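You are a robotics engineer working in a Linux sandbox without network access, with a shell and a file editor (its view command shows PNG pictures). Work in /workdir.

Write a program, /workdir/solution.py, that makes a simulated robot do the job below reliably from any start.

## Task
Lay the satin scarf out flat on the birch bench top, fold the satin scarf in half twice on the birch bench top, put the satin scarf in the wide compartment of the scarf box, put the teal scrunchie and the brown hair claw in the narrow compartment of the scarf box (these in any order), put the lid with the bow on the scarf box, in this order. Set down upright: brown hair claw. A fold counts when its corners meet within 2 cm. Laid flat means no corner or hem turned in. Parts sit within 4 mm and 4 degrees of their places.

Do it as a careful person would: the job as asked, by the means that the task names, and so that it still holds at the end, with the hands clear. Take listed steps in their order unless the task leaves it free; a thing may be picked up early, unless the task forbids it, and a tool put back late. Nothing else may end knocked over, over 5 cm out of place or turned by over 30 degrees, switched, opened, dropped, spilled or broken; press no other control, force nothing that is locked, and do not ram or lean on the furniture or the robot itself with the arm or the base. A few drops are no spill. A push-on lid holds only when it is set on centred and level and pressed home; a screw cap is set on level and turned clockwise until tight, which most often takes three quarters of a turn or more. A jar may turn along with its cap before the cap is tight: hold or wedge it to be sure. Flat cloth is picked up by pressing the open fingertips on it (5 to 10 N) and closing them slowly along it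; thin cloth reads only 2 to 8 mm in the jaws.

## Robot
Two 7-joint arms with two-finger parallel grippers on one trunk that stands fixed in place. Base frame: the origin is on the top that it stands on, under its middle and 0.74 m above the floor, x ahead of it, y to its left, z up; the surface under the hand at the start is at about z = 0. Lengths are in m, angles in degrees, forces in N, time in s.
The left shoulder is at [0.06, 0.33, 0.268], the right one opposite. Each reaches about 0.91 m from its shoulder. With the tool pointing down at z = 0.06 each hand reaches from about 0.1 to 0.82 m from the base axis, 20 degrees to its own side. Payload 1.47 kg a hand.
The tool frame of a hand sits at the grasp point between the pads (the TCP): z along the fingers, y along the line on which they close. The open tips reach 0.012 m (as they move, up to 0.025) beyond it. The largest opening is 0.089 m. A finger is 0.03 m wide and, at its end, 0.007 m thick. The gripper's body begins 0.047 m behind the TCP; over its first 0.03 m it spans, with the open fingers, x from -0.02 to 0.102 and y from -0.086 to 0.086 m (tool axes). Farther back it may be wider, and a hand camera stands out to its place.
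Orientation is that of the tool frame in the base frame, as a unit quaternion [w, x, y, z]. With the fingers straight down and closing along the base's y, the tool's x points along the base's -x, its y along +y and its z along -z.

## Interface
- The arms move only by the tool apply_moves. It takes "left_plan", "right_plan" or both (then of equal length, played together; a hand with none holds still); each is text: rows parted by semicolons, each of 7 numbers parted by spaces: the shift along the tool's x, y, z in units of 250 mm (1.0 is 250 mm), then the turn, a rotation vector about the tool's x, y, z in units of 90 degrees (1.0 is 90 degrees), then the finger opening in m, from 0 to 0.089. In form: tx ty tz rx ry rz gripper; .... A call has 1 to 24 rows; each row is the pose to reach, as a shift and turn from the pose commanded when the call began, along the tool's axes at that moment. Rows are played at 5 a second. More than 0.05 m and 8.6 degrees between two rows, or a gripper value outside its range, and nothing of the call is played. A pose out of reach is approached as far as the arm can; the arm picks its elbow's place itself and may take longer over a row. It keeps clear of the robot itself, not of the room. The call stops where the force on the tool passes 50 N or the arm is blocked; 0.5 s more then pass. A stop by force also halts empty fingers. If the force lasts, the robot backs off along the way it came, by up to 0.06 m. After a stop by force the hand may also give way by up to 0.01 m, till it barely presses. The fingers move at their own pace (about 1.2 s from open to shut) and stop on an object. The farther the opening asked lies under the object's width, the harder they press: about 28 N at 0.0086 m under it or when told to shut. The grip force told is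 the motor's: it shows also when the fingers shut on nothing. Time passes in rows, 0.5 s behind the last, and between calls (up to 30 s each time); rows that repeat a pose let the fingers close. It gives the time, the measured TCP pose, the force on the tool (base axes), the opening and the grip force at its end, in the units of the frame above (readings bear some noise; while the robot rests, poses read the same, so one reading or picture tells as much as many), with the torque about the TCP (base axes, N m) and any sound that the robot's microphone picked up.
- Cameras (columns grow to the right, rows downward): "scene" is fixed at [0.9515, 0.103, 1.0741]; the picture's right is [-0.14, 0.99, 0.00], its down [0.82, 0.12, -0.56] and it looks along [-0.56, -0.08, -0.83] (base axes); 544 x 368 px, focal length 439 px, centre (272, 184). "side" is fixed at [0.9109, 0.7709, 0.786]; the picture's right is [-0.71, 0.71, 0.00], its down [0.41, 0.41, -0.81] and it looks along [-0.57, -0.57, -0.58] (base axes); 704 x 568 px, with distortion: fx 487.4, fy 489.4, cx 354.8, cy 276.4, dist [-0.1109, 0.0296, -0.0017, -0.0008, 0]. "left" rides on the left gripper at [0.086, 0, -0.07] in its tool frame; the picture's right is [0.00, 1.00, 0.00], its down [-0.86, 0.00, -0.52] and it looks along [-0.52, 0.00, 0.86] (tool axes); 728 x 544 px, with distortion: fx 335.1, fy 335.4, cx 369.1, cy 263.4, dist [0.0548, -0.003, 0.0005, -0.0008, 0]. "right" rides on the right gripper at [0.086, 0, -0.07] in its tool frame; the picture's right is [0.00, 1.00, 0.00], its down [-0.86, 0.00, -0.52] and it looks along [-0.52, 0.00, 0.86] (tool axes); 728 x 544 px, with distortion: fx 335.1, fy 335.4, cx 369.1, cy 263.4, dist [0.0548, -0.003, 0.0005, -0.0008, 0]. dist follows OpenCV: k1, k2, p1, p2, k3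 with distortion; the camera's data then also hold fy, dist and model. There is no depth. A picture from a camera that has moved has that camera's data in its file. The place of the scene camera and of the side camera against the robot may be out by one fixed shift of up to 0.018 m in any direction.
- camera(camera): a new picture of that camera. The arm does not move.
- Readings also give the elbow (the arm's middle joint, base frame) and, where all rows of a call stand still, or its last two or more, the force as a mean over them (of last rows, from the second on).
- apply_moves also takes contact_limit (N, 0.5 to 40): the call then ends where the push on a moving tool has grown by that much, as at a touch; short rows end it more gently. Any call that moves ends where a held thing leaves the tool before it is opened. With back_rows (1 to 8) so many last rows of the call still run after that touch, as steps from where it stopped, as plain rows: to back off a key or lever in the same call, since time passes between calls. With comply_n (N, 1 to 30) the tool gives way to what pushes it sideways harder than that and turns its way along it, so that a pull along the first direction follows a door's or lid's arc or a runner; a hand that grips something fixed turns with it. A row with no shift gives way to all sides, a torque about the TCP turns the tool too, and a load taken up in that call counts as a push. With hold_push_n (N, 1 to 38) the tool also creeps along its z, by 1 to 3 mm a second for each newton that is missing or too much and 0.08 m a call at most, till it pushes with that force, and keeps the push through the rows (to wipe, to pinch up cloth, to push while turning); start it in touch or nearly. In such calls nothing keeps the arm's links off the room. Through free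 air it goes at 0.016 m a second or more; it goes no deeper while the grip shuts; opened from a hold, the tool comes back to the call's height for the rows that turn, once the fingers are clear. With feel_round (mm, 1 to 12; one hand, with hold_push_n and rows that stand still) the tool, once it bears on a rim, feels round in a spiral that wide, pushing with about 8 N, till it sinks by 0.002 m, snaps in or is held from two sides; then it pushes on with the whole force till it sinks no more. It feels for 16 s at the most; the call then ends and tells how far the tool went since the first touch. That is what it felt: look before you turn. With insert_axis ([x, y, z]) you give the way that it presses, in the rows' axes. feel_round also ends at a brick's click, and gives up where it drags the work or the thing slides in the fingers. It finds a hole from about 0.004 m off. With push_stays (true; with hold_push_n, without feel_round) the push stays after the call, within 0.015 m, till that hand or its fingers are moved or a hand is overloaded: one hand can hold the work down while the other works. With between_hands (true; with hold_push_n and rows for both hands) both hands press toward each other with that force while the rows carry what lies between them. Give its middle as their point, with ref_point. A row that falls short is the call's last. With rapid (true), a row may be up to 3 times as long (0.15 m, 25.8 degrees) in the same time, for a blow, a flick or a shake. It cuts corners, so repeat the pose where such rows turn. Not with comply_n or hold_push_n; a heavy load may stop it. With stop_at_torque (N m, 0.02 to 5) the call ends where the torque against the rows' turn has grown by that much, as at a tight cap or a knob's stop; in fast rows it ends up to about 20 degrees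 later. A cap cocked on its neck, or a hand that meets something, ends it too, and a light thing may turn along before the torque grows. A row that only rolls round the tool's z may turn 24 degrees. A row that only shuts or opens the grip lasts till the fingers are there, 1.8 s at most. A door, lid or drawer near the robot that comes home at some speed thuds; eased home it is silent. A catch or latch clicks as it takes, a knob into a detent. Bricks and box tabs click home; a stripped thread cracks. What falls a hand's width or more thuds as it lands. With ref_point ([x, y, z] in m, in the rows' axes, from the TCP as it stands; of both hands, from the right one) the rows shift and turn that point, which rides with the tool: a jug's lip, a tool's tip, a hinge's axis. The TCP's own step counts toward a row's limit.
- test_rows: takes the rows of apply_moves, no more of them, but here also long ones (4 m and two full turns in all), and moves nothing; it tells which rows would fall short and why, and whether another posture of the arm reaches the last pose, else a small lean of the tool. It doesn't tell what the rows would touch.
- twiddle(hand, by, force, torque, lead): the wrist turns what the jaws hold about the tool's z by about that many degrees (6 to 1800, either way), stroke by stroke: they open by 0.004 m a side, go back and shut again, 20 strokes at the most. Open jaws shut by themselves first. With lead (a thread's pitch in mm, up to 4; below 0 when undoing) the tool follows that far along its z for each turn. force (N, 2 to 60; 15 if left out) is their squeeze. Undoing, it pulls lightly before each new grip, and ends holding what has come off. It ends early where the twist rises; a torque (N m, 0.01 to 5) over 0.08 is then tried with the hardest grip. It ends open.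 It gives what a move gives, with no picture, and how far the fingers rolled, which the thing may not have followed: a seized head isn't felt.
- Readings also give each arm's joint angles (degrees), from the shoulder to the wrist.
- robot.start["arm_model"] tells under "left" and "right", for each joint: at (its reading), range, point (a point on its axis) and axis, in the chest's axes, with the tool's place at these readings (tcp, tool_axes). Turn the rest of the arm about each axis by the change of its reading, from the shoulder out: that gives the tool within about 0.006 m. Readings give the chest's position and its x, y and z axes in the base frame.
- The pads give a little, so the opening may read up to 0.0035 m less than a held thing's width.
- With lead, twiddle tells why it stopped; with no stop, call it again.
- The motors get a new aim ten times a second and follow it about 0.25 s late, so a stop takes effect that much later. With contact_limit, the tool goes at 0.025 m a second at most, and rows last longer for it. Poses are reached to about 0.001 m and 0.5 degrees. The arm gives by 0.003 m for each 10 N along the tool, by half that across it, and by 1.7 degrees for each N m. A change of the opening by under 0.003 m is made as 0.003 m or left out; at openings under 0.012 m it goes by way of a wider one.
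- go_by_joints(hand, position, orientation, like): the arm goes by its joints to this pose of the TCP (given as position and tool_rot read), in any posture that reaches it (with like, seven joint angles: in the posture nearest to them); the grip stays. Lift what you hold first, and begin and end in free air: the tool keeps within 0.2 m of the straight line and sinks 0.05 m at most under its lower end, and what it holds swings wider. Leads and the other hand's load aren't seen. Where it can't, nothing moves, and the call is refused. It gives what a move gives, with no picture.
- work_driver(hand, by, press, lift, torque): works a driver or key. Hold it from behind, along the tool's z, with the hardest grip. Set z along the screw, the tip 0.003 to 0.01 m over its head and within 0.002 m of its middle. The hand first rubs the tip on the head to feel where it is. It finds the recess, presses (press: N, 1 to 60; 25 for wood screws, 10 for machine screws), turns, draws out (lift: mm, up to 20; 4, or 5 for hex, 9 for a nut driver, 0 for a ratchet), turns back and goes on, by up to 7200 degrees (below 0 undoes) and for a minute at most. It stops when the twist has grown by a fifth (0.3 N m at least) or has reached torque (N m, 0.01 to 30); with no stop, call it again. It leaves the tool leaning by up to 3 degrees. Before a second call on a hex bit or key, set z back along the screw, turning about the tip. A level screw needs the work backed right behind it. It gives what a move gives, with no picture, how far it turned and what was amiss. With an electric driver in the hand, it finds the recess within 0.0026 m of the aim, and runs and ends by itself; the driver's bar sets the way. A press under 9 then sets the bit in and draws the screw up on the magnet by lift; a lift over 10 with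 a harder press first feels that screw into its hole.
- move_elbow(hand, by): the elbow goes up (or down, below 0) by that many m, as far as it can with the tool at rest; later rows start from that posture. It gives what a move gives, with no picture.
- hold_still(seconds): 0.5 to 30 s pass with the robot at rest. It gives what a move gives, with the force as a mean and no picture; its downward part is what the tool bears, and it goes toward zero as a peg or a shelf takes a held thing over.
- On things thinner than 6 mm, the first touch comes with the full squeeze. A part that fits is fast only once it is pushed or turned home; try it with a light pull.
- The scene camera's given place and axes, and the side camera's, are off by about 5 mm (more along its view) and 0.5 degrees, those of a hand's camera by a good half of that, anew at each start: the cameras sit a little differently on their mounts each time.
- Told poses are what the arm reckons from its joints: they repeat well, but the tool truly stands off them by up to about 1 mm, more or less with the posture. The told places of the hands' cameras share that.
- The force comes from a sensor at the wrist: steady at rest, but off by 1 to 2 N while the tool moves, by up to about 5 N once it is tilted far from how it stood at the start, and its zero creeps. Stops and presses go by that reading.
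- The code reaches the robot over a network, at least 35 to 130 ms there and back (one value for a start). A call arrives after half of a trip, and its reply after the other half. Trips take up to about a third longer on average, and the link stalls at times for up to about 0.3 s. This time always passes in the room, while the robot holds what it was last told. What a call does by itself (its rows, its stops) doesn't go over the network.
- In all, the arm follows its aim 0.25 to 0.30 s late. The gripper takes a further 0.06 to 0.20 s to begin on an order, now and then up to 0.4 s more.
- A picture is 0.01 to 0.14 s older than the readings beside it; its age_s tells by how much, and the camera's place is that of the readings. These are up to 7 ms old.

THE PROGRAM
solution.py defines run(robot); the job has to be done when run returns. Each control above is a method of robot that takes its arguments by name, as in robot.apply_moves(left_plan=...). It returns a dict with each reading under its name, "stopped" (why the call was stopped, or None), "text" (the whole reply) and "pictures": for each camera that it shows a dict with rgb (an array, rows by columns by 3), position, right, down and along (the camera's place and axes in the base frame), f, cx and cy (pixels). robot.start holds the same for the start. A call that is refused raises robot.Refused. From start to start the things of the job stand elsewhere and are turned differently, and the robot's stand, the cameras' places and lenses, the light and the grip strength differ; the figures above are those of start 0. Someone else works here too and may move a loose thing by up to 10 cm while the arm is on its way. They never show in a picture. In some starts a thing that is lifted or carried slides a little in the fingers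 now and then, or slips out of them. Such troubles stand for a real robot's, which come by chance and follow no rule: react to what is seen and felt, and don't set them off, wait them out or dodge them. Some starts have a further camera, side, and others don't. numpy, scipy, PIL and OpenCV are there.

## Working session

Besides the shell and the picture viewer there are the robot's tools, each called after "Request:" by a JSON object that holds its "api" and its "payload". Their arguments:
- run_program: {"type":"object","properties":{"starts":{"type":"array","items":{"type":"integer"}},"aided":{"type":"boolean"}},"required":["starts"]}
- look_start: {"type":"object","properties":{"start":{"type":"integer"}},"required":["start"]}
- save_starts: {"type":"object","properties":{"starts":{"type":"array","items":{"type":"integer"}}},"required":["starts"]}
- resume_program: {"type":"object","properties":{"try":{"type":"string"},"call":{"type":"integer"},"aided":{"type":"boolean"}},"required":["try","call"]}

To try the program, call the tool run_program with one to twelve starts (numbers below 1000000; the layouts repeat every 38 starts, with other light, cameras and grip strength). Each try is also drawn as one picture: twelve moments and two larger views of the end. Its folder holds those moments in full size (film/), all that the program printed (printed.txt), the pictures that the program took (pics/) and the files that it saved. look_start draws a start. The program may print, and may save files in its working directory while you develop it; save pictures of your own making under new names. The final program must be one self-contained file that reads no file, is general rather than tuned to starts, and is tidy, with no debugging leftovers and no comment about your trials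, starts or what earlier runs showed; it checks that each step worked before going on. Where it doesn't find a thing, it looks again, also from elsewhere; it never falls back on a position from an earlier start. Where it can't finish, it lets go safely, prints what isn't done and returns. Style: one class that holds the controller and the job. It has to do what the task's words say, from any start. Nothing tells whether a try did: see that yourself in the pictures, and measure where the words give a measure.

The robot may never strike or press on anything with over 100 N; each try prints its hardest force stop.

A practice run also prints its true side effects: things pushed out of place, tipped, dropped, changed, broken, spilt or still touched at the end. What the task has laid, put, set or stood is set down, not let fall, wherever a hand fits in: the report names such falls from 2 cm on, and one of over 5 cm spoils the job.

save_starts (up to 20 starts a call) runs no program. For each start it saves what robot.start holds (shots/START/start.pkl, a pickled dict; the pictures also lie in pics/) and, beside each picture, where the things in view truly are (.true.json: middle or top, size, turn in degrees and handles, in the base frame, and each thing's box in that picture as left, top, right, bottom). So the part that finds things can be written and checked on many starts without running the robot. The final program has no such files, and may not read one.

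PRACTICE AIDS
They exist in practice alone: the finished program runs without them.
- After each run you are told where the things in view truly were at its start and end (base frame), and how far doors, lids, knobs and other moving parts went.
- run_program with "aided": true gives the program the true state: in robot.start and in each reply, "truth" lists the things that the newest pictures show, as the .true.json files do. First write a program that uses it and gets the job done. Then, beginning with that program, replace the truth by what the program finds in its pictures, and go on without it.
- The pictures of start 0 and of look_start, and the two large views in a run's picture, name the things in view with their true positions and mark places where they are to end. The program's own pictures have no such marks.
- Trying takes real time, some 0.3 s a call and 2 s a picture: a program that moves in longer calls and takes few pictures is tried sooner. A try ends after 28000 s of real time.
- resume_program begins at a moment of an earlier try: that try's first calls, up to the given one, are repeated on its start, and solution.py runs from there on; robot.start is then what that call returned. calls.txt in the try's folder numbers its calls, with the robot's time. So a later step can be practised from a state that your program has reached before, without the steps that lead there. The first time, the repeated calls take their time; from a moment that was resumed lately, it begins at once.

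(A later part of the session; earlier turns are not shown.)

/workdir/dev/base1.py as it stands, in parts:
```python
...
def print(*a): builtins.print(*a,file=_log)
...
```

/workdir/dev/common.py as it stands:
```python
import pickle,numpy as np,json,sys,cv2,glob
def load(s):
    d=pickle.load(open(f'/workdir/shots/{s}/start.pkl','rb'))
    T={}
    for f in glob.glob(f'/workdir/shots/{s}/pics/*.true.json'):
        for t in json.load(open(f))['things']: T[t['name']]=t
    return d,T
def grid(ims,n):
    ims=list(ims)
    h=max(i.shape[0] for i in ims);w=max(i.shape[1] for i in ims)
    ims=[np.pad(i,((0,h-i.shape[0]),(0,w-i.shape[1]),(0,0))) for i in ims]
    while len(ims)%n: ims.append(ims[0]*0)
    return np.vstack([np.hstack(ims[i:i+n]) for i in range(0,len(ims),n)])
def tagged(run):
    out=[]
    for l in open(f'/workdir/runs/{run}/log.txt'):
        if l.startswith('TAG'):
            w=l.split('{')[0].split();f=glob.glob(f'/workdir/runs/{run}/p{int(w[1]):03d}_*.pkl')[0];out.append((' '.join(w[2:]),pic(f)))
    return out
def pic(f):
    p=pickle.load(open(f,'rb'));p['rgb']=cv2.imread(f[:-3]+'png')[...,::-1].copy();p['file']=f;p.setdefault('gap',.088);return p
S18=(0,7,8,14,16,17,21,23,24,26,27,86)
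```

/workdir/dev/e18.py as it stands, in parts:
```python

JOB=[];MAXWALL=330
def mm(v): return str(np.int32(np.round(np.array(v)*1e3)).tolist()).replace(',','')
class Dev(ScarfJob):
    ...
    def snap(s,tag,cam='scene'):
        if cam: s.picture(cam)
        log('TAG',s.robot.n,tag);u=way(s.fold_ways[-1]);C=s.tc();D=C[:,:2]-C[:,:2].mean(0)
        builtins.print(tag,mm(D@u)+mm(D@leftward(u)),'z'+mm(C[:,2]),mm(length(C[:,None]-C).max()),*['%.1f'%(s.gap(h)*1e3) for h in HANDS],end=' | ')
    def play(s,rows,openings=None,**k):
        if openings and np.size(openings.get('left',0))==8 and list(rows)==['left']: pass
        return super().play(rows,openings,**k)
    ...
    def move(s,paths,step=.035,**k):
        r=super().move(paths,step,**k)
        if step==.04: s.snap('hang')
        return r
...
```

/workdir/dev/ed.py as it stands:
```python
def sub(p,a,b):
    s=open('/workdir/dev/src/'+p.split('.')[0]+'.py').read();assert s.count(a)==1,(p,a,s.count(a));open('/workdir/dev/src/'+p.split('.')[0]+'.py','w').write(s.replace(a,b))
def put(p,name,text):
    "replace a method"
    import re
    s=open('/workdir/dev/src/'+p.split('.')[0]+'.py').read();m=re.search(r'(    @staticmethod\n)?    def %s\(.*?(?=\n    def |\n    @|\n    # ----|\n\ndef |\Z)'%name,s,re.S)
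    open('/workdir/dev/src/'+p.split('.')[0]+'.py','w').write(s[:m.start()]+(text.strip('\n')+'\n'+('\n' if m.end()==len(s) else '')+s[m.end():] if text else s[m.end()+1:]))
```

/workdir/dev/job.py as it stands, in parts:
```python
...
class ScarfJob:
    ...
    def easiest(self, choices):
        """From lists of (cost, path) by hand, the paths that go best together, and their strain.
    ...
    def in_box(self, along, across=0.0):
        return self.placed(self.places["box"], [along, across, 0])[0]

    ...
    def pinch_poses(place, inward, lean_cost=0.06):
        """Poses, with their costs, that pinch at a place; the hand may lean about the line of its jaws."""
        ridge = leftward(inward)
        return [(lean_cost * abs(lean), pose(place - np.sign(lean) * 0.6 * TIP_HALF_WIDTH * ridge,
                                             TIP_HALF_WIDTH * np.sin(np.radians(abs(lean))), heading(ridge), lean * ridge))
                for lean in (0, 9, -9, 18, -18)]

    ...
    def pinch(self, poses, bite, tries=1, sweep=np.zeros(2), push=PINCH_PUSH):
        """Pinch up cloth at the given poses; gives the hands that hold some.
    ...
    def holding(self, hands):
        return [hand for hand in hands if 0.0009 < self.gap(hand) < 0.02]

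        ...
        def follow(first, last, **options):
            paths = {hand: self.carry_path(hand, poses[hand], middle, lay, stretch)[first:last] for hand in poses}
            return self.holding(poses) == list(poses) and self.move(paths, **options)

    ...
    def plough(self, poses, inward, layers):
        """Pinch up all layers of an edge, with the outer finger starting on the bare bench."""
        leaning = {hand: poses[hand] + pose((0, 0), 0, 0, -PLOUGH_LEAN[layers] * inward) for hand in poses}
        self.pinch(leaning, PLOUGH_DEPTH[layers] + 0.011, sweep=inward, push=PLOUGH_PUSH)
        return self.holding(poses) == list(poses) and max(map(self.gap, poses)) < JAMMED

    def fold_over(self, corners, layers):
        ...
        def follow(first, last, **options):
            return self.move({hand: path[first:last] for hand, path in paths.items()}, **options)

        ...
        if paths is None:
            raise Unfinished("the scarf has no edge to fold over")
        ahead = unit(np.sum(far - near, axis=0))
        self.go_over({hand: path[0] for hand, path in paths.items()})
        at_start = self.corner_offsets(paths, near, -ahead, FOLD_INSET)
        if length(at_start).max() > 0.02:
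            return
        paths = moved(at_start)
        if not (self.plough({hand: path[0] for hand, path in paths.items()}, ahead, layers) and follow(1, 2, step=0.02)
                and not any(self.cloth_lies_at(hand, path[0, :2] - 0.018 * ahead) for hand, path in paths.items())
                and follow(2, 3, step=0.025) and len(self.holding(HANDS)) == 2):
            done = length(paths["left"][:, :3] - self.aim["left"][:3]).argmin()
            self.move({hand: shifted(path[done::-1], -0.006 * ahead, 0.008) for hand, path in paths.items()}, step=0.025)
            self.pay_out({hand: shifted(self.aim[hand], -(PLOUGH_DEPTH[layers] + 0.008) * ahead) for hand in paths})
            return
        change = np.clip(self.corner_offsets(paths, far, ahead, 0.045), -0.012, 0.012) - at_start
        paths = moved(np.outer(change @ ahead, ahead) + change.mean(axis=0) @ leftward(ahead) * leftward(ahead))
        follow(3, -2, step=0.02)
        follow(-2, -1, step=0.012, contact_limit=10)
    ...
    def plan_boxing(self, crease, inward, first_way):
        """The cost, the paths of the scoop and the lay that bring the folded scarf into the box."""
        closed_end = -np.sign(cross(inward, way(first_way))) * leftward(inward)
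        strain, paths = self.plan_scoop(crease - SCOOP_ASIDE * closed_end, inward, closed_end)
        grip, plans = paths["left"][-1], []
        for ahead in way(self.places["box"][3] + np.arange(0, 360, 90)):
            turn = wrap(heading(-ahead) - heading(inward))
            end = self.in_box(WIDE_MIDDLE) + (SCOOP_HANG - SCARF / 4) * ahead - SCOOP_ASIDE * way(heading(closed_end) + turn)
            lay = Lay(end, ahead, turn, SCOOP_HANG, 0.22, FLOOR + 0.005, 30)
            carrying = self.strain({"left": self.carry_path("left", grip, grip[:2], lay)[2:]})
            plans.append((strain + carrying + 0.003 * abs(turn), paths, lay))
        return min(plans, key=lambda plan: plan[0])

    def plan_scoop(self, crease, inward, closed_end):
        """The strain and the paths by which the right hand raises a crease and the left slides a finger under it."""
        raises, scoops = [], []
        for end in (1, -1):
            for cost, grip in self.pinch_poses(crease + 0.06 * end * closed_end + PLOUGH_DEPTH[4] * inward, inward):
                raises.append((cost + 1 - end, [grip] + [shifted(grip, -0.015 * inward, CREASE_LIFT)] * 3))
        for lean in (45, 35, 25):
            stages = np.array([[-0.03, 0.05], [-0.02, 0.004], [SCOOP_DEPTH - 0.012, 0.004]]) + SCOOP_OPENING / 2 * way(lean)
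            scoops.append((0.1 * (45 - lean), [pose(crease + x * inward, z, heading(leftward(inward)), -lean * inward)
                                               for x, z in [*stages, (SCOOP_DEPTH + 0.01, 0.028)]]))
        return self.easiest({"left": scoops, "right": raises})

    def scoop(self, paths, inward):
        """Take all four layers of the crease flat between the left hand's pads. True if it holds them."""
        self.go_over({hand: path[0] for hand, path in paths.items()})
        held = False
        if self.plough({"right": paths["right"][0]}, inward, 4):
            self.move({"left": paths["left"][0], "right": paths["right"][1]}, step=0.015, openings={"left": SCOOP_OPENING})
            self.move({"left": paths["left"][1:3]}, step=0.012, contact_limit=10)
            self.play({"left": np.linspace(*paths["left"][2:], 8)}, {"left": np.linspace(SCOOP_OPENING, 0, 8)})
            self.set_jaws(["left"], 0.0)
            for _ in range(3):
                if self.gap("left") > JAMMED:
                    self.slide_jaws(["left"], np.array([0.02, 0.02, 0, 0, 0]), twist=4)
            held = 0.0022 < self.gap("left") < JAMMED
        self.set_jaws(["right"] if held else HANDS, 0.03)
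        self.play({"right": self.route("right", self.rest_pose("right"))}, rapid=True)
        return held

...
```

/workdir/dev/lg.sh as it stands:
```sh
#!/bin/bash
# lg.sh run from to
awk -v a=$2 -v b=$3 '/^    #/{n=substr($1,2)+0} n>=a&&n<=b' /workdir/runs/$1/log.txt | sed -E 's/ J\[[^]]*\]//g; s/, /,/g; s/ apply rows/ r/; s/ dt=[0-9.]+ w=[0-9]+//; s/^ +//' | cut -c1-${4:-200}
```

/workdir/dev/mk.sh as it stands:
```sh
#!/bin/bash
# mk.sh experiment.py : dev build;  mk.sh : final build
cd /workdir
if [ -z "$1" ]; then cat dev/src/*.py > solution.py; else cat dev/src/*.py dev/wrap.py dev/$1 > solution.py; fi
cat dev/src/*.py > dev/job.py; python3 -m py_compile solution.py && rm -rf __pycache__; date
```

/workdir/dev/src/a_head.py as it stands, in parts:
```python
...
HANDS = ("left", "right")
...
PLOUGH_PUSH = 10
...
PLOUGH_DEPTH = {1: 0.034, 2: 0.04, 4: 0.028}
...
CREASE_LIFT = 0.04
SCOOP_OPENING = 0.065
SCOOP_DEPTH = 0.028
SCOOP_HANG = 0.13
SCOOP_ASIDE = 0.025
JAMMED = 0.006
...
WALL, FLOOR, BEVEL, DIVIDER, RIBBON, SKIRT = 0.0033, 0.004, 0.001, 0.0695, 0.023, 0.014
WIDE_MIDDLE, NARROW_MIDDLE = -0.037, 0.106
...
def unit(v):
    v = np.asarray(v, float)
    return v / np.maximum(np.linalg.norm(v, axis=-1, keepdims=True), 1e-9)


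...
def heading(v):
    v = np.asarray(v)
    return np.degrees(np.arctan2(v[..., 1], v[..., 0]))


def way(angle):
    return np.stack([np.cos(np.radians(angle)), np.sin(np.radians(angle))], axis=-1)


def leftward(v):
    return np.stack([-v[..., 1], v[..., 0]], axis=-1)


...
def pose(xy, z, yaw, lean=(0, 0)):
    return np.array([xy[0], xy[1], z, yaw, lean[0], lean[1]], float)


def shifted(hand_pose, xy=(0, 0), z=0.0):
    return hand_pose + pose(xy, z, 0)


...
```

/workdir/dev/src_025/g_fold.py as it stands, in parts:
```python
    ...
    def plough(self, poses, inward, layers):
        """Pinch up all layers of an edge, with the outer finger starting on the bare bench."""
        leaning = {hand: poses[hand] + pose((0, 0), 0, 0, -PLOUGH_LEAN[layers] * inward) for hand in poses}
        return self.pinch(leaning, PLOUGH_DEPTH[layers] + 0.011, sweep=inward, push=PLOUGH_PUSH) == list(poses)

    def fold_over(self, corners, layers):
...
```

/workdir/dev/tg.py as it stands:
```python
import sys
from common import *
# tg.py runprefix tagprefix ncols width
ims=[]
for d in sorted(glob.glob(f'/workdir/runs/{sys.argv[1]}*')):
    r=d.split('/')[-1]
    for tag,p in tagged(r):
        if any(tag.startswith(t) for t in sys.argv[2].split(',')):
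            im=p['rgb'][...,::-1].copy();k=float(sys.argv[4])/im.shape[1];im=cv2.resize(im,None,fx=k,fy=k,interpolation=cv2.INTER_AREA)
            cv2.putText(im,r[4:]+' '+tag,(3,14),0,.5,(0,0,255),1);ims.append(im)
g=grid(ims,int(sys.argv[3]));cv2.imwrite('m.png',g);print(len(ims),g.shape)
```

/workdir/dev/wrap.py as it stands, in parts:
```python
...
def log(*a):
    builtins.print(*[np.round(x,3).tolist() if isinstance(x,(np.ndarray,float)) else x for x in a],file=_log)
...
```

```bash
cd /workdir/dev; ./lg.sh 028_start712 19 200 170 | cut -c1-150 | tail -12; python3 tg.py 028 under,held,hang,after 3 600
```

```text
#20 r 13  t=200 |l [0.477,0.021,0.247] F[0.4,0.3,-0.3] gap 0.0024/24.1
#21 r 12  t=203 |l [0.447,0.116,0.246] F[0.1,0.2,-0.2] gap 0.0024/23.9
pic 22 scene [[0.509,0.104,0.094],[0.517,0.122,0.096],[0.514,0.089,0.119],[0.507,0.099,0.096]] 0.07 0.275
TAG 22 hang
#23 r 12  t=206 |l [0.47,0.267,0.077] F[0.6,-2.6,-1.9] gap 0.0024/24.1
#24 r 2 {'contact_limit': 10} t=209 |l [0.476,0.313,0.039] F[0.6,-2.7,-1.7] gap 0.0024/24.4
#25 r 7  t=211 |l [0.477,0.327,0.124] F[0.9,-2.8,-1.8] gap 0.0243/0.1
pic 26 left [[0.525,0.174,0.005],[0.526,0.175,0.004],[0.535,0.192,0.01],[0.52,0.174,0.007]] 0.26 0.029
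TAG 26 after
END t=211 wall=282
3 (448, 1800, 3)
```

View /workdir/dev/m.png

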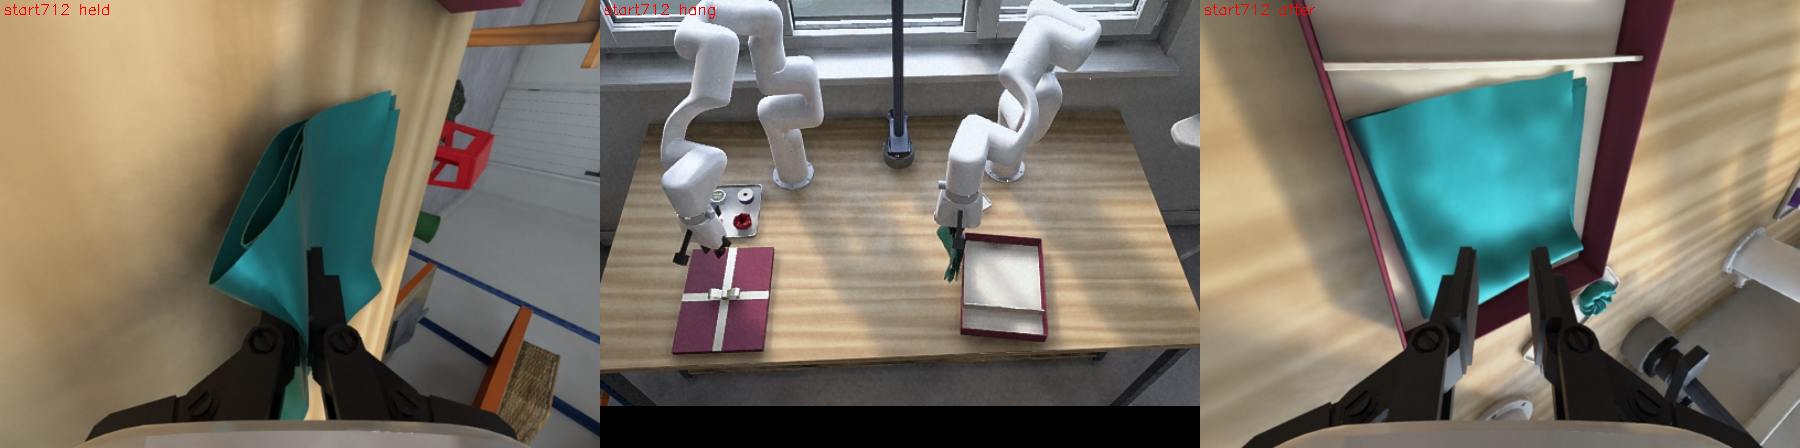

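```bash
cd /workdir/dev; python3 - <<'E'
from ed import *
put('g_fold','plan_scoop','''    def plan_scoop(self, crease, inward, closed_end):
        """The strain and the paths by which the right hand raises a crease and the left slides a finger under it."""
        raises, scoops = [], []
        for aside in (0.06, -0.045):
            for cost, grip in self.pinch_poses(crease + aside * closed_end + PLOUGH_DEPTH[4] * inward, inward):
                raises.append((cost + 3 * (aside < 0), [grip] + [shifted(grip, -0.015 * inward, CREASE_LIFT)] * 3))
        for lean in (45, 35, 25):
            stages = np.array([[-0.03, 0.05], [-0.02, 0.004], [0.016, 0.004]]) + SCOOP_OPENING / 2 * way(lean)
            stages = [*np.c_[stages, [lean] * 3], (SCOOP_DEPTH, 0.022, 20)]
            scoops.append((0.1 * (45 - lean), [pose(crease + x * inward, z, heading(leftward(inward)), -tilt * inward)
                                               for x, z, tilt in stages]))
        return self.easiest({"left": scoops, "right": raises})
''')
sub('a_head','SCOOP_DEPTH = 0.028','SCOOP_DEPTH = 0.036')
sub('g_fold','FLOOR + 0.005, 30','FLOOR + 0.005, 20')
E
./mk.sh e18.py; timeout 100 python3 fake.py 0 | tail -5 | cut -c1-100
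```

```text
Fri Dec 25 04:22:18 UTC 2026
END t=33 wall=0 
before [60 104 -58 -108][-82 51 127 -97] z[0 0 3 0] 259 88.0 88.0 | held [60 104 -58 -108][-82 51 12
```

Request:
{"api": "resume_program", "payload": {"try": "025_start712", "call": 112, "aided": true}}

```text
start 712: the program ran to its end; ended at 196 s after 23 calls; force stops 0; side effects: scarf is still touched; picture: runs/029_start712/film.png
truly, at the start (base frame, m): satin scarf middle [0.391, 0.024, 0.02], its own corners [[0.419, -0.066, 0.0], [0.495, 0.056, 0.001], [0.32, 0.15, 0.003], [0.21, -0.007, 0.0]], 31% lying open; birch bench top top [0.238, -0.03, 0.0], turned 90.0 degrees; wide compartment of the scarf box top [0.443, 0.262, 0.004], turned 82.0 degrees; teal scrunchie middle [0.239, 0.146, 0.014], its own corners [[0.262, 0.13, 0.015], [0.25, 0.172, 0.013], [0.211, 0.153, 0.013], [0.24, 0.117, 0.014]], 73% lying open; narrow compartment of the scarf box top [0.585, 0.242, 0.004], turned 82.0 degrees; brown hair claw middle [0.196, 0.218, 0.019], turned 129.0 degrees; scarf box middle [0.48, 0.257, 0.021], turned 82.0 degrees; scarf box lid middle [0.469, -0.451, 0.021], turned -175.0 degrees; small dish middle [0.217, 0.182, 0.005], turned 121.0 degrees
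truly, at the end (base frame, m): satin scarf middle [0.471, -0.012, 0.008], its own corners [[0.56, 0.071, 0.002], [0.555, 0.068, 0.0], [0.538, 0.075, 0.009], [0.559, 0.061, 0.005]], 23% lying open; birch bench top top [0.238, -0.03, 0.0], turned 90.0 degrees; wide compartment of the scarf box top [0.443, 0.262, 0.004], turned 82.0 degrees; teal scrunchie middle [0.239, 0.146, 0.014], its own corners [[0.262, 0.131, 0.015], [0.25, 0.173, 0.013], [0.211, 0.153, 0.013], [0.24, 0.117, 0.014]], 73% lying open; narrow compartment of the scarf box top [0.585, 0.242, 0.004], turned 82.0 degrees; brown hair claw middle [0.196, 0.218, 0.019], turned 129.0 degrees; scarf box middle [0.48, 0.257, 0.021], turned 82.0 degrees; scarf box lid middle [0.48, -0.479, 0.021], turned -90.0 degrees; small dish middle [0.217, 0.182, 0.005], turned 121.0 degrees
before [2 -2 -4 5][3 0 1 -4] z[1 0 8 4] 12 88.5 87.9 | held [7 3 -15 6][3 0 6 -8] z[1 0 8 4] 26 2.4 29.7 | hang [7 2 -15 6][3 0 6 -8] z[2 0 8 4] 26 2.4 29.7 | after [7 2 -15 6][2 -1 7 -8] z[2 0 9 5] 26 49.5 49.5 |
```

```bash
cd /workdir/dev; ./lg.sh 029_start712 11 200 170 | cut -c1-150 | head -12; python3 tg.py 029 under,held,hang,after 3 600
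```

```text
#11 r 9  t=180 |r [0.435,-0.047,0.029] F[-1.1,-0.9,8.7] gap 0.0027/9.0
#12 r 2  t=181 |r [0.433,-0.048,0.038] F[0.2,0.1,0.0] gap 0.0024/8.0
#13 r 6  t=183 |l [0.384,0.01,0.09] F[0.1,1.0,-1.2] gap 0.0648/0.1 |r [0.419,-0.049,0.068] F[-0.3,-0.2,-0.1] gap 0.0024/7.9
#14 r 8 {'contact_limit': 10} t=187 |l [0.43,0.012,0.045] F[-0.1,0.9,-1.0] gap 0.0648/0.1
#15 r 8  t=189 |l [0.428,0.012,0.046] F[-3.1,0.8,-0.7] gap 0.0024/7.1
#16 r 1  t=190 |l [0.428,0.012,0.046] F[-3.2,0.8,-0.6] gap 0.0024/7.8
#17 r 1  t=192 |r [0.42,-0.049,0.07] F[2.7,-0.1,1.2] gap 0.0297/0.1
#18 r 8 {'rapid': True} t=193 |r [0.421,-0.051,0.096] F[5.2,-12.4,-3.7] gap 0.0297/0.0
! 18 right hand out of reach,approached as far as the arm can: row 1 (row 1: the arm would meet the other arm; short by 0.012 m and 5.0 degrees)
pic 19 left [[0.559,0.072,0.001],[0.555,0.069,0.0],[0.537,0.075,0.008],[0.558,0.061,0.004]] 0.21 0.072
TAG 19 held
#20 r 22  t=194 |l [0.43,0.018,0.05] F[-6.7,12.0,0.5] gap 0.0024/7.2
3 (448, 1800, 3)
```

View /workdir/dev/m.png

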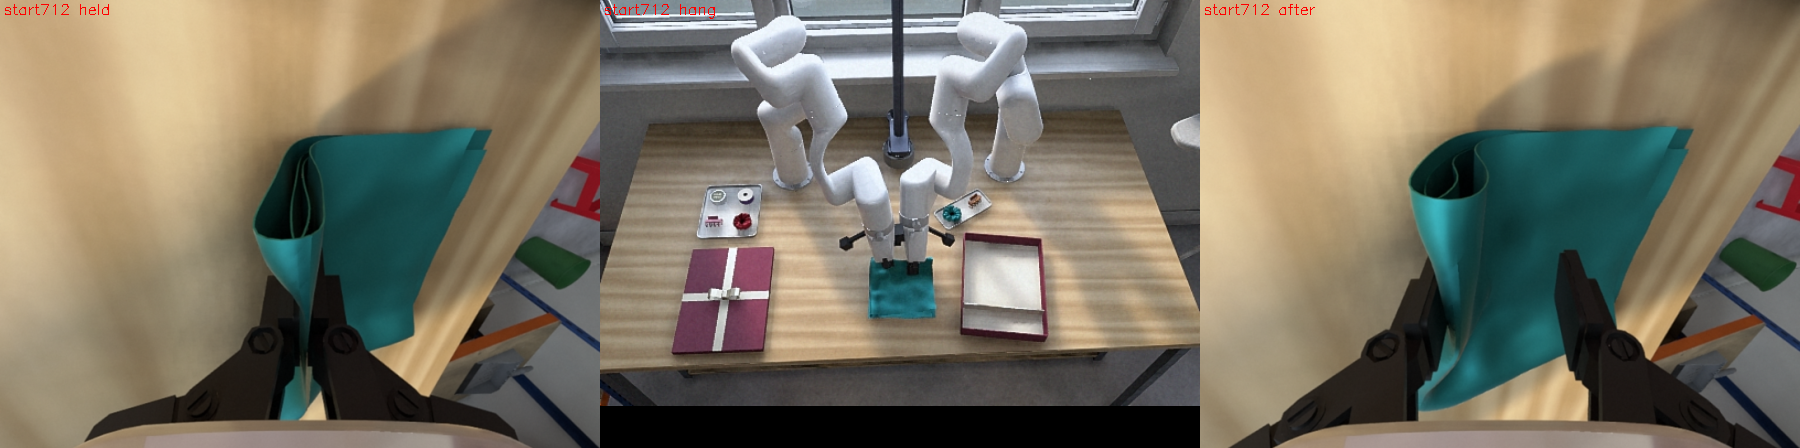

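```bash
cd /workdir/dev; cat > an1.py <<'E'
import glob,re,sys,numpy as np
def way(a): return np.array([np.cos(np.radians(a)),np.sin(np.radians(a))])
def mm(v): return ' '.join('%3d'%x for x in np.round(np.array(v)*1e3))
R=[]
for d in sorted(glob.glob('/workdir/runs/%s*'%sys.argv[1])):
    C=None;st=0
    for l in open(d+'/log.txt'):
        l=l.strip()
        if l.startswith('pic'):
            m=re.search(r'\[\[.*\]\]',l)
            if m: C=np.array(eval(m.group(0)))[:,:2]
        m=re.match(r'FOLD (\d) dz (\S+) t=\d+ #\d+ (-?\d+)',l)
        if m:
            a=way(int(m[3]));t=(C-C.mean(0))@a<0;st=int(m[1]);dz=m[2]
            if st==1: w=a;t1=t
            else: u=a;t2=t;C1=C
        if l.startswith('ERR') and st==2:
            st=0;I=np.argsort(2*~t2+(t1==t2));A=C1[I];B=C[I]
            if np.ptp(B@u)>.06 or np.ptp(B@w)>.06: continue
            b=[(A[0]-A[1])@u,(A[2]-A[3])@u,(A[1]-A[0])@w,(A[2]-A[3])@w];D=B-B[3]
            print(d[-3:],dz.ljust(6),'f1: L2-L3u L1u L2-L3w L1w',mm(b),'| f2 u',mm(D@u),'| w',mm(D@w));R.append(np.r_[b,D@u,D@w])
R=np.array(R);print(mm(R.mean(0)));print(mm(R.std(0)))
E
python3 an1.py 025; grep -n 'PLOUGH' src_025/a_head.py
```

```text
611 -0.025 f1: L2-L3u L1u L2-L3w L1w  -1  -1  -2   2 | f2 u  -3   1  -1   0 | w -10  -8   2   0
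612 -0.025 f1: L2-L3u L1u L2-L3w L1w -23  -4   0   2 | f2 u  -7   9  -4   0 | w   0  -4   4   0
612 0      f1: L2-L3u L1u L2-L3w L1w  -8   5  15  -7 | f2 u  10  13   5   0 | w -24  -2  -2   0
615 -0.025 f1: L2-L3u L1u L2-L3w L1w   3   1  -5  -2 | f2 u  -9   9   6   0 | w  -2  -9   1   0
615 0      f1: L2-L3u L1u L2-L3w L1w   0   0   7 -11 | f2 u -12  -5   2   0 | w  -5   3  -7   0
638 -0.025 f1: L2-L3u L1u L2-L3w L1w   4  -4  10  -8 | f2 u  12   9   5   0 | w -15   0  -8   0
657 0      f1: L2-L3u L1u L2-L3w L1w   0   2  -3  -4 | f2 u  -5   7   5   0 | w  -5  -4  -3   0
672 0      f1: L2-L3u L1u L2-L3w L1w  -1  -1   2  -7 | f2 u  -3   2   0   0 | w  -9  -7  -6   0
679 0      f1: L2-L3u L1u L2-L3w L1w   2  -6   2  -7 | f2 u -10  -1   1   0 | w  -9  -8  -3   0
700 0.025  f1: L2-L3u L1u L2-L3w L1w   2   0  -8 -12 | f2 u  -4   4   2   0 | w  -2 -14  -5   0
712 0.025  f1: L2-L3u L1u L2-L3w L1w   5  -1  -5   1 | f2 u  -2   8   4   0 | w   1  -4   3   0
719 0.025  f1: L2-L3u L1u L2-L3w L1w   1  -1   1   3 | f2 u  -3   8  -2   0 | w  -1  -1   4   0
719 -0.025 f1: L2-L3u L1u L2-L3w L1w  -1   1   3   1 | f2 u  -8  -2   1   0 | w   0   3   1   0
 -1  -1   1  -4  -3   5   2   0  -6  -4  -1   0
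  7   3   6   5   7   5   3   0   7   5   4   0
41:PLOUGH_PUSH = 10
42:PLOUGH_LEAN = {1: 1.5, 2: 2.5, 4: 0.5}
43:PLOUGH_DEPTH = {1: 0.034, 2: 0.04, 4: 0.028}
```

```bash
cd /workdir/dev; python3 - <<'E'
from ed import *
put('g_fold','plan_scoop','''    def plan_scoop(self, crease, inward, closed_end):
        """The strain and the paths by which the right hand raises a crease and the left slides a finger under it."""
        raises, scoops = [], []
        for aside in (0.06 + SCOOP_ASIDE, SCOOP_ASIDE - 0.07):
            for cost, grip in self.pinch_poses(crease + aside * closed_end + PLOUGH_DEPTH[4] * inward, inward):
                raises.append((cost + 3 * (aside < 0), [grip] + [shifted(grip, -0.015 * inward, CREASE_LIFT)] * 3))
        for lean in (45, 35, 25):
            stages = np.array([[-0.03, 0.05], [-0.02, 0.004], [0.016, 0.004]]) + SCOOP_OPENING / 2 * way(lean)
            scoops.append((0.1 * (45 - lean), [pose(crease + x * inward, z, heading(leftward(inward)), -lean * inward)
                                               for x, z in [*stages, (SCOOP_DEPTH, 0.024)]]))
        return self.easiest({"left": scoops, "right": raises})
''')
sub('a_head','SCOOP_ASIDE = 0.025','SCOOP_ASIDE = 0.018')
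sub('g_fold','''        self.play({"right": self.route''','''        away = unit(self.aim["right"][:2] - self.aim["left"][:2])
        self.move({"right": shifted(self.aim["right"], 0.03 * away, 0.04)})
        self.play({"right": self.route''')
s=open('e18.py').read()
s=s.replace("==['left']: pass","==['left']: s.snap('under','left')")
s+='''
    u=way(j.fold_ways[1]);w=way(j.fold_ways[0]);m=j.in_box(WIDE_MIDDLE)+.04*w;yaw=j.aim['left'][3]
    for z in (.0085,.006):
        j.move({'left':pose(m-.065*u,.04,yaw)},openings={'left':0.});j.move({'left':[pose(m-.065*u,FLOOR+z,yaw),pose(m+.05*u,FLOOR+z,yaw)]},step=.015);j.move({'left':pose(m,.08,yaw)});j.snap('after','left')
'''
s=s.replace('MAXWALL=330','MAXWALL=420')
open('e18.py','w').write(s)
E
./mk.sh e18.py; timeout 100 python3 fake.py 0 | tail -5 | cut -c1-100
```

```text
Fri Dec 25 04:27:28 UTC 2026
END t=47 wall=0 
before [60 104 -58 -108][-82 51 127 -97] z[0 0 3 0] 259 88.0 88.0 | under [60 104 -58 -108][-82 51 1
```

Request:
{"api": "resume_program", "payload": {"try": "025_start712", "call": 112, "aided": true}}

```text
start 712: the program ran to its end; ended at 200 s after 25 calls; force stops 0; side effects: none; picture: runs/030_start712/film.png
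truly, at the start (base frame, m): satin scarf middle [0.391, 0.024, 0.02], its own corners [[0.419, -0.066, 0.0], [0.495, 0.056, 0.001], [0.32, 0.15, 0.003], [0.21, -0.007, 0.0]], 31% lying open; birch bench top top [0.238, -0.03, 0.0], turned 90.0 degrees; wide compartment of the scarf box top [0.443, 0.262, 0.004], turned 82.0 degrees; teal scrunchie middle [0.239, 0.146, 0.014], its own corners [[0.262, 0.13, 0.015], [0.25, 0.172, 0.013], [0.211, 0.153, 0.013], [0.24, 0.117, 0.014]], 73% lying open; narrow compartment of the scarf box top [0.585, 0.242, 0.004], turned 82.0 degrees; brown hair claw middle [0.196, 0.218, 0.019], turned 129.0 degrees; scarf box middle [0.48, 0.257, 0.021], turned 82.0 degrees; scarf box lid middle [0.469, -0.451, 0.021], turned -175.0 degrees; small dish middle [0.217, 0.182, 0.005], turned 121.0 degrees
truly, at the end (base frame, m): satin scarf middle [0.499, -0.008, 0.003], its own corners [[0.578, 0.084, 0.001], [0.573, 0.081, 0.0], [0.571, 0.082, 0.008], [0.582, 0.076, 0.003]], 26% lying open; birch bench top top [0.238, -0.03, 0.0], turned 90.0 degrees; wide compartment of the scarf box top [0.443, 0.262, 0.004], turned 82.0 degrees; teal scrunchie middle [0.239, 0.146, 0.014], its own corners [[0.262, 0.131, 0.015], [0.25, 0.173, 0.013], [0.211, 0.153, 0.013], [0.24, 0.117, 0.014]], 73% lying open; narrow compartment of the scarf box top [0.585, 0.242, 0.004], turned 82.0 degrees; brown hair claw middle [0.196, 0.218, 0.019], turned 129.0 degrees; scarf box middle [0.48, 0.257, 0.021], turned 82.0 degrees; scarf box lid middle [0.48, -0.479, 0.021], turned -90.0 degrees; red scrunchie middle [0.24, -0.464, 0.014], its own corners [[0.263, -0.48, 0.014], [0.26, -0.444, 0.013], [0.216, -0.447, 0.013], [0.217, -0.48, 0.014]],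 71% lying open; pink hair claw middle [0.24, -0.546, 0.019], turned 90.0 degrees; order tray middle [0.195, -0.505, 0.006], turned 90.0 degrees; small dish middle [0.217, 0.182, 0.005], turned 121.0 degrees; ribbon reel middle [0.15, -0.464, 0.015], turned 90.0 degrees; hair pin tin middle [0.15, -0.546, 0.014], turned 90.0 degrees
before [2 -2 -4 5][3 0 1 -4] z[1 0 8 4] 12 88.5 87.9 | jam ['right'] held [2 -3 -5 6][3 0 1 -5] z[1 0 8 3] 13 30.0 29.7 | after [2 -3 -5 6][3 0 1 -5] z[1 0 8 3] 13 30.0 29.7 | after [2 -3 -5 6][3 0 1 -5] z[1 0 8 3] 13 0.0 29.7 | after [2 -3 -5 6][3 0 1 -5] z[1 0 8 3] 13 0.0 29.7 |
```

```bash
cd /workdir/dev; ./lg.sh 030_start712 11 200 170 | cut -c1-130 | grep -v TAG; python3 tg.py 030 under,held,hang,after 3 600
```

```text
#11 r 5  t=182 |r [0.439,-0.072,0.03] F[0.6,-0.5,9.8] gap 0.0105/24.2
#12 r 3  t=183 |r [0.435,-0.074,0.037] F[-0.2,0.3,0.2] gap 0.0105/23.7
#13 r 1  t=184 |l [0.377,0.002,0.176] F[0.1,0.8,-1.4] gap 0.03/0.0 |r [0.435,-0.074,0.037] F[-0.2,0.1,0.1] gap 0.0297/0.1
#14 r 2  t=185 |r [0.45,-0.1,0.078] F[-0.5,-0.7,-0.4] gap 0.0297/0.1
#15 r 7 {'rapid': True} t=187 |r [0.405,-0.491,0.147] F[-1.0,-0.3,-0.6] gap 0.0297/0.2
pic 16 left [[0.578,0.084,0.001],[0.573,0.081,0.0],[0.571,0.082,0.008],[0.582,0.076,0.003]] 0.26 0.02
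pic 17 left [[0.578,0.084,0.001],[0.573,0.081,0.0],[0.571,0.082,0.008],[0.582,0.076,0.003]] 0.26 0.02
#18 r 10  t=190 |l [0.376,0.301,0.066] F[0.2,0.2,0.3] gap 0.0/19.7
#19 r 10  t=193 |l [0.492,0.303,0.04] F[0.3,0.6,0.0] gap 0.0/19.9
#20 r 3  t=194 |l [0.441,0.302,0.106] F[0.3,0.3,0.1] gap 0.0/19.7
pic 21 left [[0.578,0.084,0.001],[0.573,0.081,0.0],[0.571,0.082,0.008],[0.582,0.076,0.003]] 0.26 0.02
#22 r 3  t=196 |l [0.376,0.301,0.067] F[0.1,0.5,-0.1] gap 0.0/19.7
#23 r 10  t=198 |l [0.492,0.303,0.037] F[0.3,0.3,0.1] gap 0.0/19.5
#24 r 3  t=200 |l [0.441,0.302,0.107] F[0.1,0.6,0.2] gap 0.0/19.7
pic 25 left [[0.578,0.084,0.001],[0.573,0.081,0.0],[0.571,0.082,0.008],[0.582,0.076,0.003]] 0.26 0.02
END t=200 wall=107
4 (896, 1800, 3)
```

View /workdir/dev/m.png

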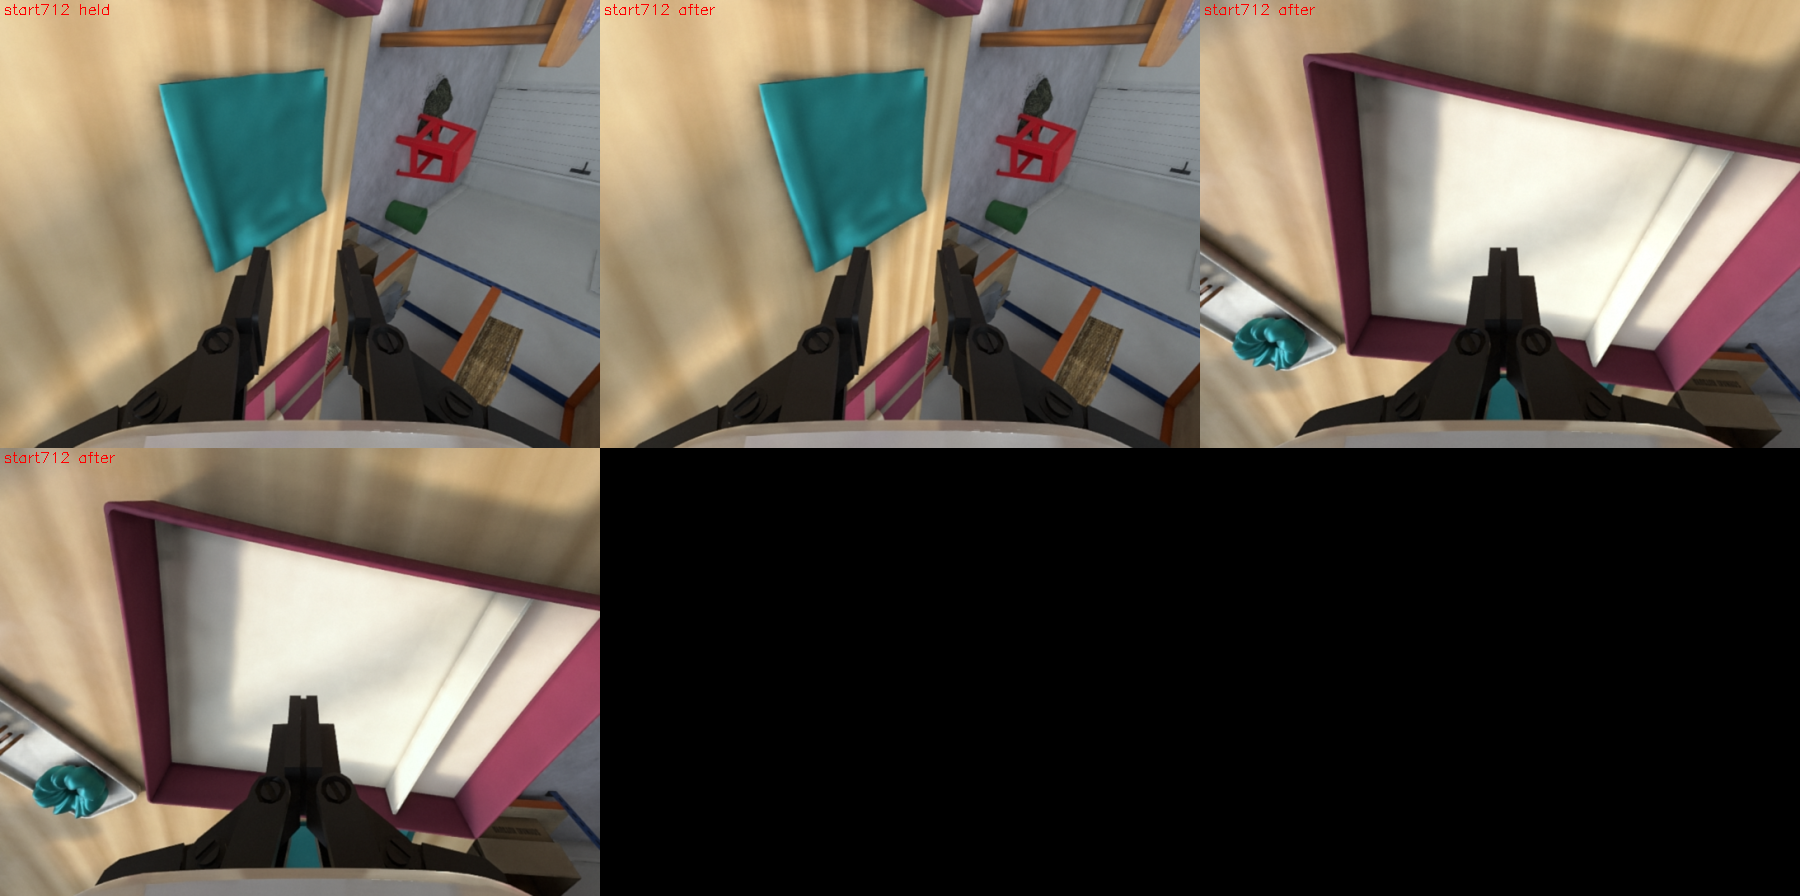

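```bash
cd /workdir/dev; python3 - <<'E'
from ed import *
sub('g_fold','''        self.pinch(leaning, PLOUGH_DEPTH[layers] + 0.011, sweep=inward, push=PLOUGH_PUSH)
        return self.holding(poses) == list(poses) and max(map(self.gap, poses)) < JAMMED
''','''        return self.pinch(leaning, PLOUGH_DEPTH[layers] + 0.011, sweep=inward, push=PLOUGH_PUSH) == list(poses)
''')
sub('g_fold','''ahead, layers) and follow(1, 2, step=0.02)
''','''ahead, layers)
                and max(map(self.gap, HANDS)) < JAMMED and follow(1, 2, step=0.02)
''')
E
./mk.sh e18.py; timeout 100 python3 fake.py 0 | tail -5 | cut -c1-100
```

```text
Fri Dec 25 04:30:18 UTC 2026
END t=47 wall=0 
before [60 104 -58 -108][-82 51 127 -97] z[0 0 3 0] 259 88.0 88.0 | under [60 104 -58 -108][-82 51 1
```

Request:
{"api": "resume_program", "payload": {"try": "025_start712", "call": 112, "aided": true}}

```text
start 712: the program ran to its end; ended at 235 s after 36 calls; force stops 0; side effects: none; picture: runs/031_start712/film.png
truly, at the start (base frame, m): satin scarf middle [0.391, 0.024, 0.02], its own corners [[0.419, -0.066, 0.0], [0.495, 0.056, 0.001], [0.32, 0.15, 0.003], [0.21, -0.007, 0.0]], 31% lying open; birch bench top top [0.238, -0.03, 0.0], turned 90.0 degrees; wide compartment of the scarf box top [0.443, 0.262, 0.004], turned 82.0 degrees; teal scrunchie middle [0.239, 0.146, 0.014], its own corners [[0.262, 0.13, 0.015], [0.25, 0.172, 0.013], [0.211, 0.153, 0.013], [0.24, 0.117, 0.014]], 73% lying open; narrow compartment of the scarf box top [0.585, 0.242, 0.004], turned 82.0 degrees; brown hair claw middle [0.196, 0.218, 0.019], turned 129.0 degrees; scarf box middle [0.48, 0.257, 0.021], turned 82.0 degrees; scarf box lid middle [0.469, -0.451, 0.021], turned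 -175.0 degrees; small dish middle [0.217, 0.182, 0.005], turned 121.0 degrees
truly, at the end (base frame, m): satin scarf middle [0.436, 0.26, 0.007], its own corners [[0.504, 0.16, 0.005], [0.506, 0.169, 0.004], [0.506, 0.165, 0.011], [0.502, 0.159, 0.006]], 26% lying open; birch bench top top [0.238, -0.03, 0.0], turned 90.0 degrees; wide compartment of the scarf box top [0.443, 0.262, 0.004], turned 82.0 degrees; teal scrunchie middle [0.239, 0.146, 0.014], its own corners [[0.262, 0.131, 0.015], [0.25, 0.173, 0.013], [0.211, 0.153, 0.013], [0.24, 0.117, 0.014]], 73% lying open; narrow compartment of the scarf box top [0.585, 0.242, 0.004], turned 82.0 degrees; brown hair claw middle [0.196, 0.218, 0.019], turned 129.0 degrees; scarf box middle [0.48, 0.257, 0.021], turned 82.0 degrees; scarf box lid middle [0.48, -0.479, 0.021], turned -90.0 degrees; red scrunchie middle [0.24, -0.464, 0.014], its own corners [[0.263, -0.48, 0.014], [0.26, -0.444, 0.013], [0.216, -0.447, 0.013], [0.217, -0.48, 0.014]], 71% lying open; pink hair claw middle [0.24, -0.546, 0.019], turned 90.0 degrees; order tray middle [0.195, -0.505, 0.006], turned 90.0 degrees; ribbon reel middle [0.15, -0.464, 0.015], turned 90.0 degrees; small dish middle [0.217, 0.182, 0.005], turned 121.0 degrees; hair pin tin middle [0.15, -0.546, 0.014], turned 90.0 degrees
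before [2 -2 -4 5][3 0 1 -4] z[1 0 8 4] 12 88.5 87.9 | jam ['right'] under [2 -3 -5 6][3 0 2 -5] z[1 0 8 3] 14 64.8 10.5 | held [2 -3 -5 6][3 1 2 -5] z[1 0 8 3] 14 2.4 29.7 | hang [2 6 -6 -1][1 10 -10 -1] z[71 77 84 72] 25 2.4 29.7 | after [3 -6 -2 5][0 0 1 -2] z[5 4 11 6] 11 23.7 29.7 | after [3 -6 -2 5][0 0 1 -2] z[5 4 11 6] 11 0.0 29.7 | after [3 -6 -2 5][0 0 1 -2] z[5 4 11 6] 11 0.0 29.7 |
```

```bash
cd /workdir/dev; ./lg.sh 031_start712 11 200 170 | cut -c1-130 | grep -v TAG; python3 tg.py 031 under,held,hang,after 3 600
```

```text
#11 r 5  t=182 |r [0.439,-0.072,0.03] F[0.6,-0.5,9.8] gap 0.0105/24.2
#12 r 3  t=183 |r [0.435,-0.074,0.037] F[-0.2,0.3,0.2] gap 0.0105/23.7
#13 r 6  t=185 |l [0.377,0.002,0.091] F[0.3,1.0,-1.7] gap 0.0648/0.0 |r [0.421,-0.073,0.069] F[-0.4,-0.1,-0.1] gap 0.0105/23.7
#14 r 8 {'contact_limit': 10} t=189 |l [0.423,0.004,0.046] F[0.1,0.9,-1.4] gap 0.0648/0.1
pic 15 left [[0.562,0.071,0.001],[0.557,0.068,0.0],[0.555,0.07,0.008],[0.566,0.063,0.003]] 0.24 0.058
#16 r 8  t=202 |l [0.421,0.005,0.043] F[0.2,1.0,-1.4] gap 0.0024/9.8
#17 r 1  t=203 |l [0.421,0.005,0.043] F[0.2,0.9,-1.5] gap 0.0024/9.9
#18 r 1  t=204 |r [0.421,-0.073,0.068] F[-0.7,-0.1,-0.1] gap 0.0297/0.1
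#19 r 2  t=205 |r [0.413,-0.103,0.109] F[-0.4,-0.5,-0.1] gap 0.0297/0.0
#20 r 6 {'rapid': True} t=208 |r [0.407,-0.489,0.148] F[0.0,-0.1,0.3] gap 0.0297/0.1
pic 21 left [[0.567,0.069,0.001],[0.562,0.067,0.0],[0.56,0.068,0.008],[0.571,0.061,0.003]] 0.24 0.053
#22 r 13  t=211 |l [0.476,0.022,0.246] F[0.3,0.4,0.0] gap 0.0024/9.8
#23 r 12  t=214 |l [0.44,0.117,0.246] F[0.4,0.4,0.1] gap 0.0024/10.0
pic 24 scene [[0.488,0.106,0.071],[0.492,0.115,0.077],[0.48,0.094,0.084],[0.485,0.103,0.072]] 0.07 0.26
#25 r 11  t=217 |l [0.462,0.265,0.079] F[0.4,-1.5,-1.2] gap 0.0024/10.0
#26 r 2 {'contact_limit': 10} t=220 |l [0.469,0.31,0.042] F[0.7,-2.0,-0.1] gap 0.0024/10.8
#27 r 7  t=222 |l [0.47,0.324,0.126] F[0.5,-1.9,-1.0] gap 0.0237/0.1
pic 28 left [[0.504,0.16,0.005],[0.506,0.169,0.004],[0.506,0.165,0.011],[0.502,0.159,0.006]] 0.26 0.024
#29 r 3  t=224 |l [0.496,0.321,0.068] F[0.3,0.4,0.3] gap 0.0/19.7
#30 r 10  t=227 |l [0.475,0.208,0.04] F[0.7,0.4,0.2] gap 0.0/19.7
#31 r 3  t=228 |l [0.483,0.256,0.107] F[0.1,0.5,0.2] gap 0.0/19.7
pic 32 left [[0.504,0.16,0.005],[0.506,0.169,0.004],[0.506,0.165,0.011],[0.502,0.159,0.006]] 0.26 0.024
#33 r 3  t=230 |l [0.496,0.32,0.067] F[0.3,0.3,0.4] gap 0.0/19.2
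#34 r 10  t=233 |l [0.475,0.206,0.037] F[0.3,0.1,0.3] gap 0.0/19.8
#35 r 3  t=234 |l [0.483,0.256,0.107] F[0.2,0.2,-0.1] gap 0.0/19.9
pic 36 left [[0.504,0.16,0.005],[0.506,0.169,0.004],[0.506,0.165,0.011],[0.502,0.159,0.006]] 0.26 0.024
END t=234 wall=390
6 (896, 1800, 3)
```

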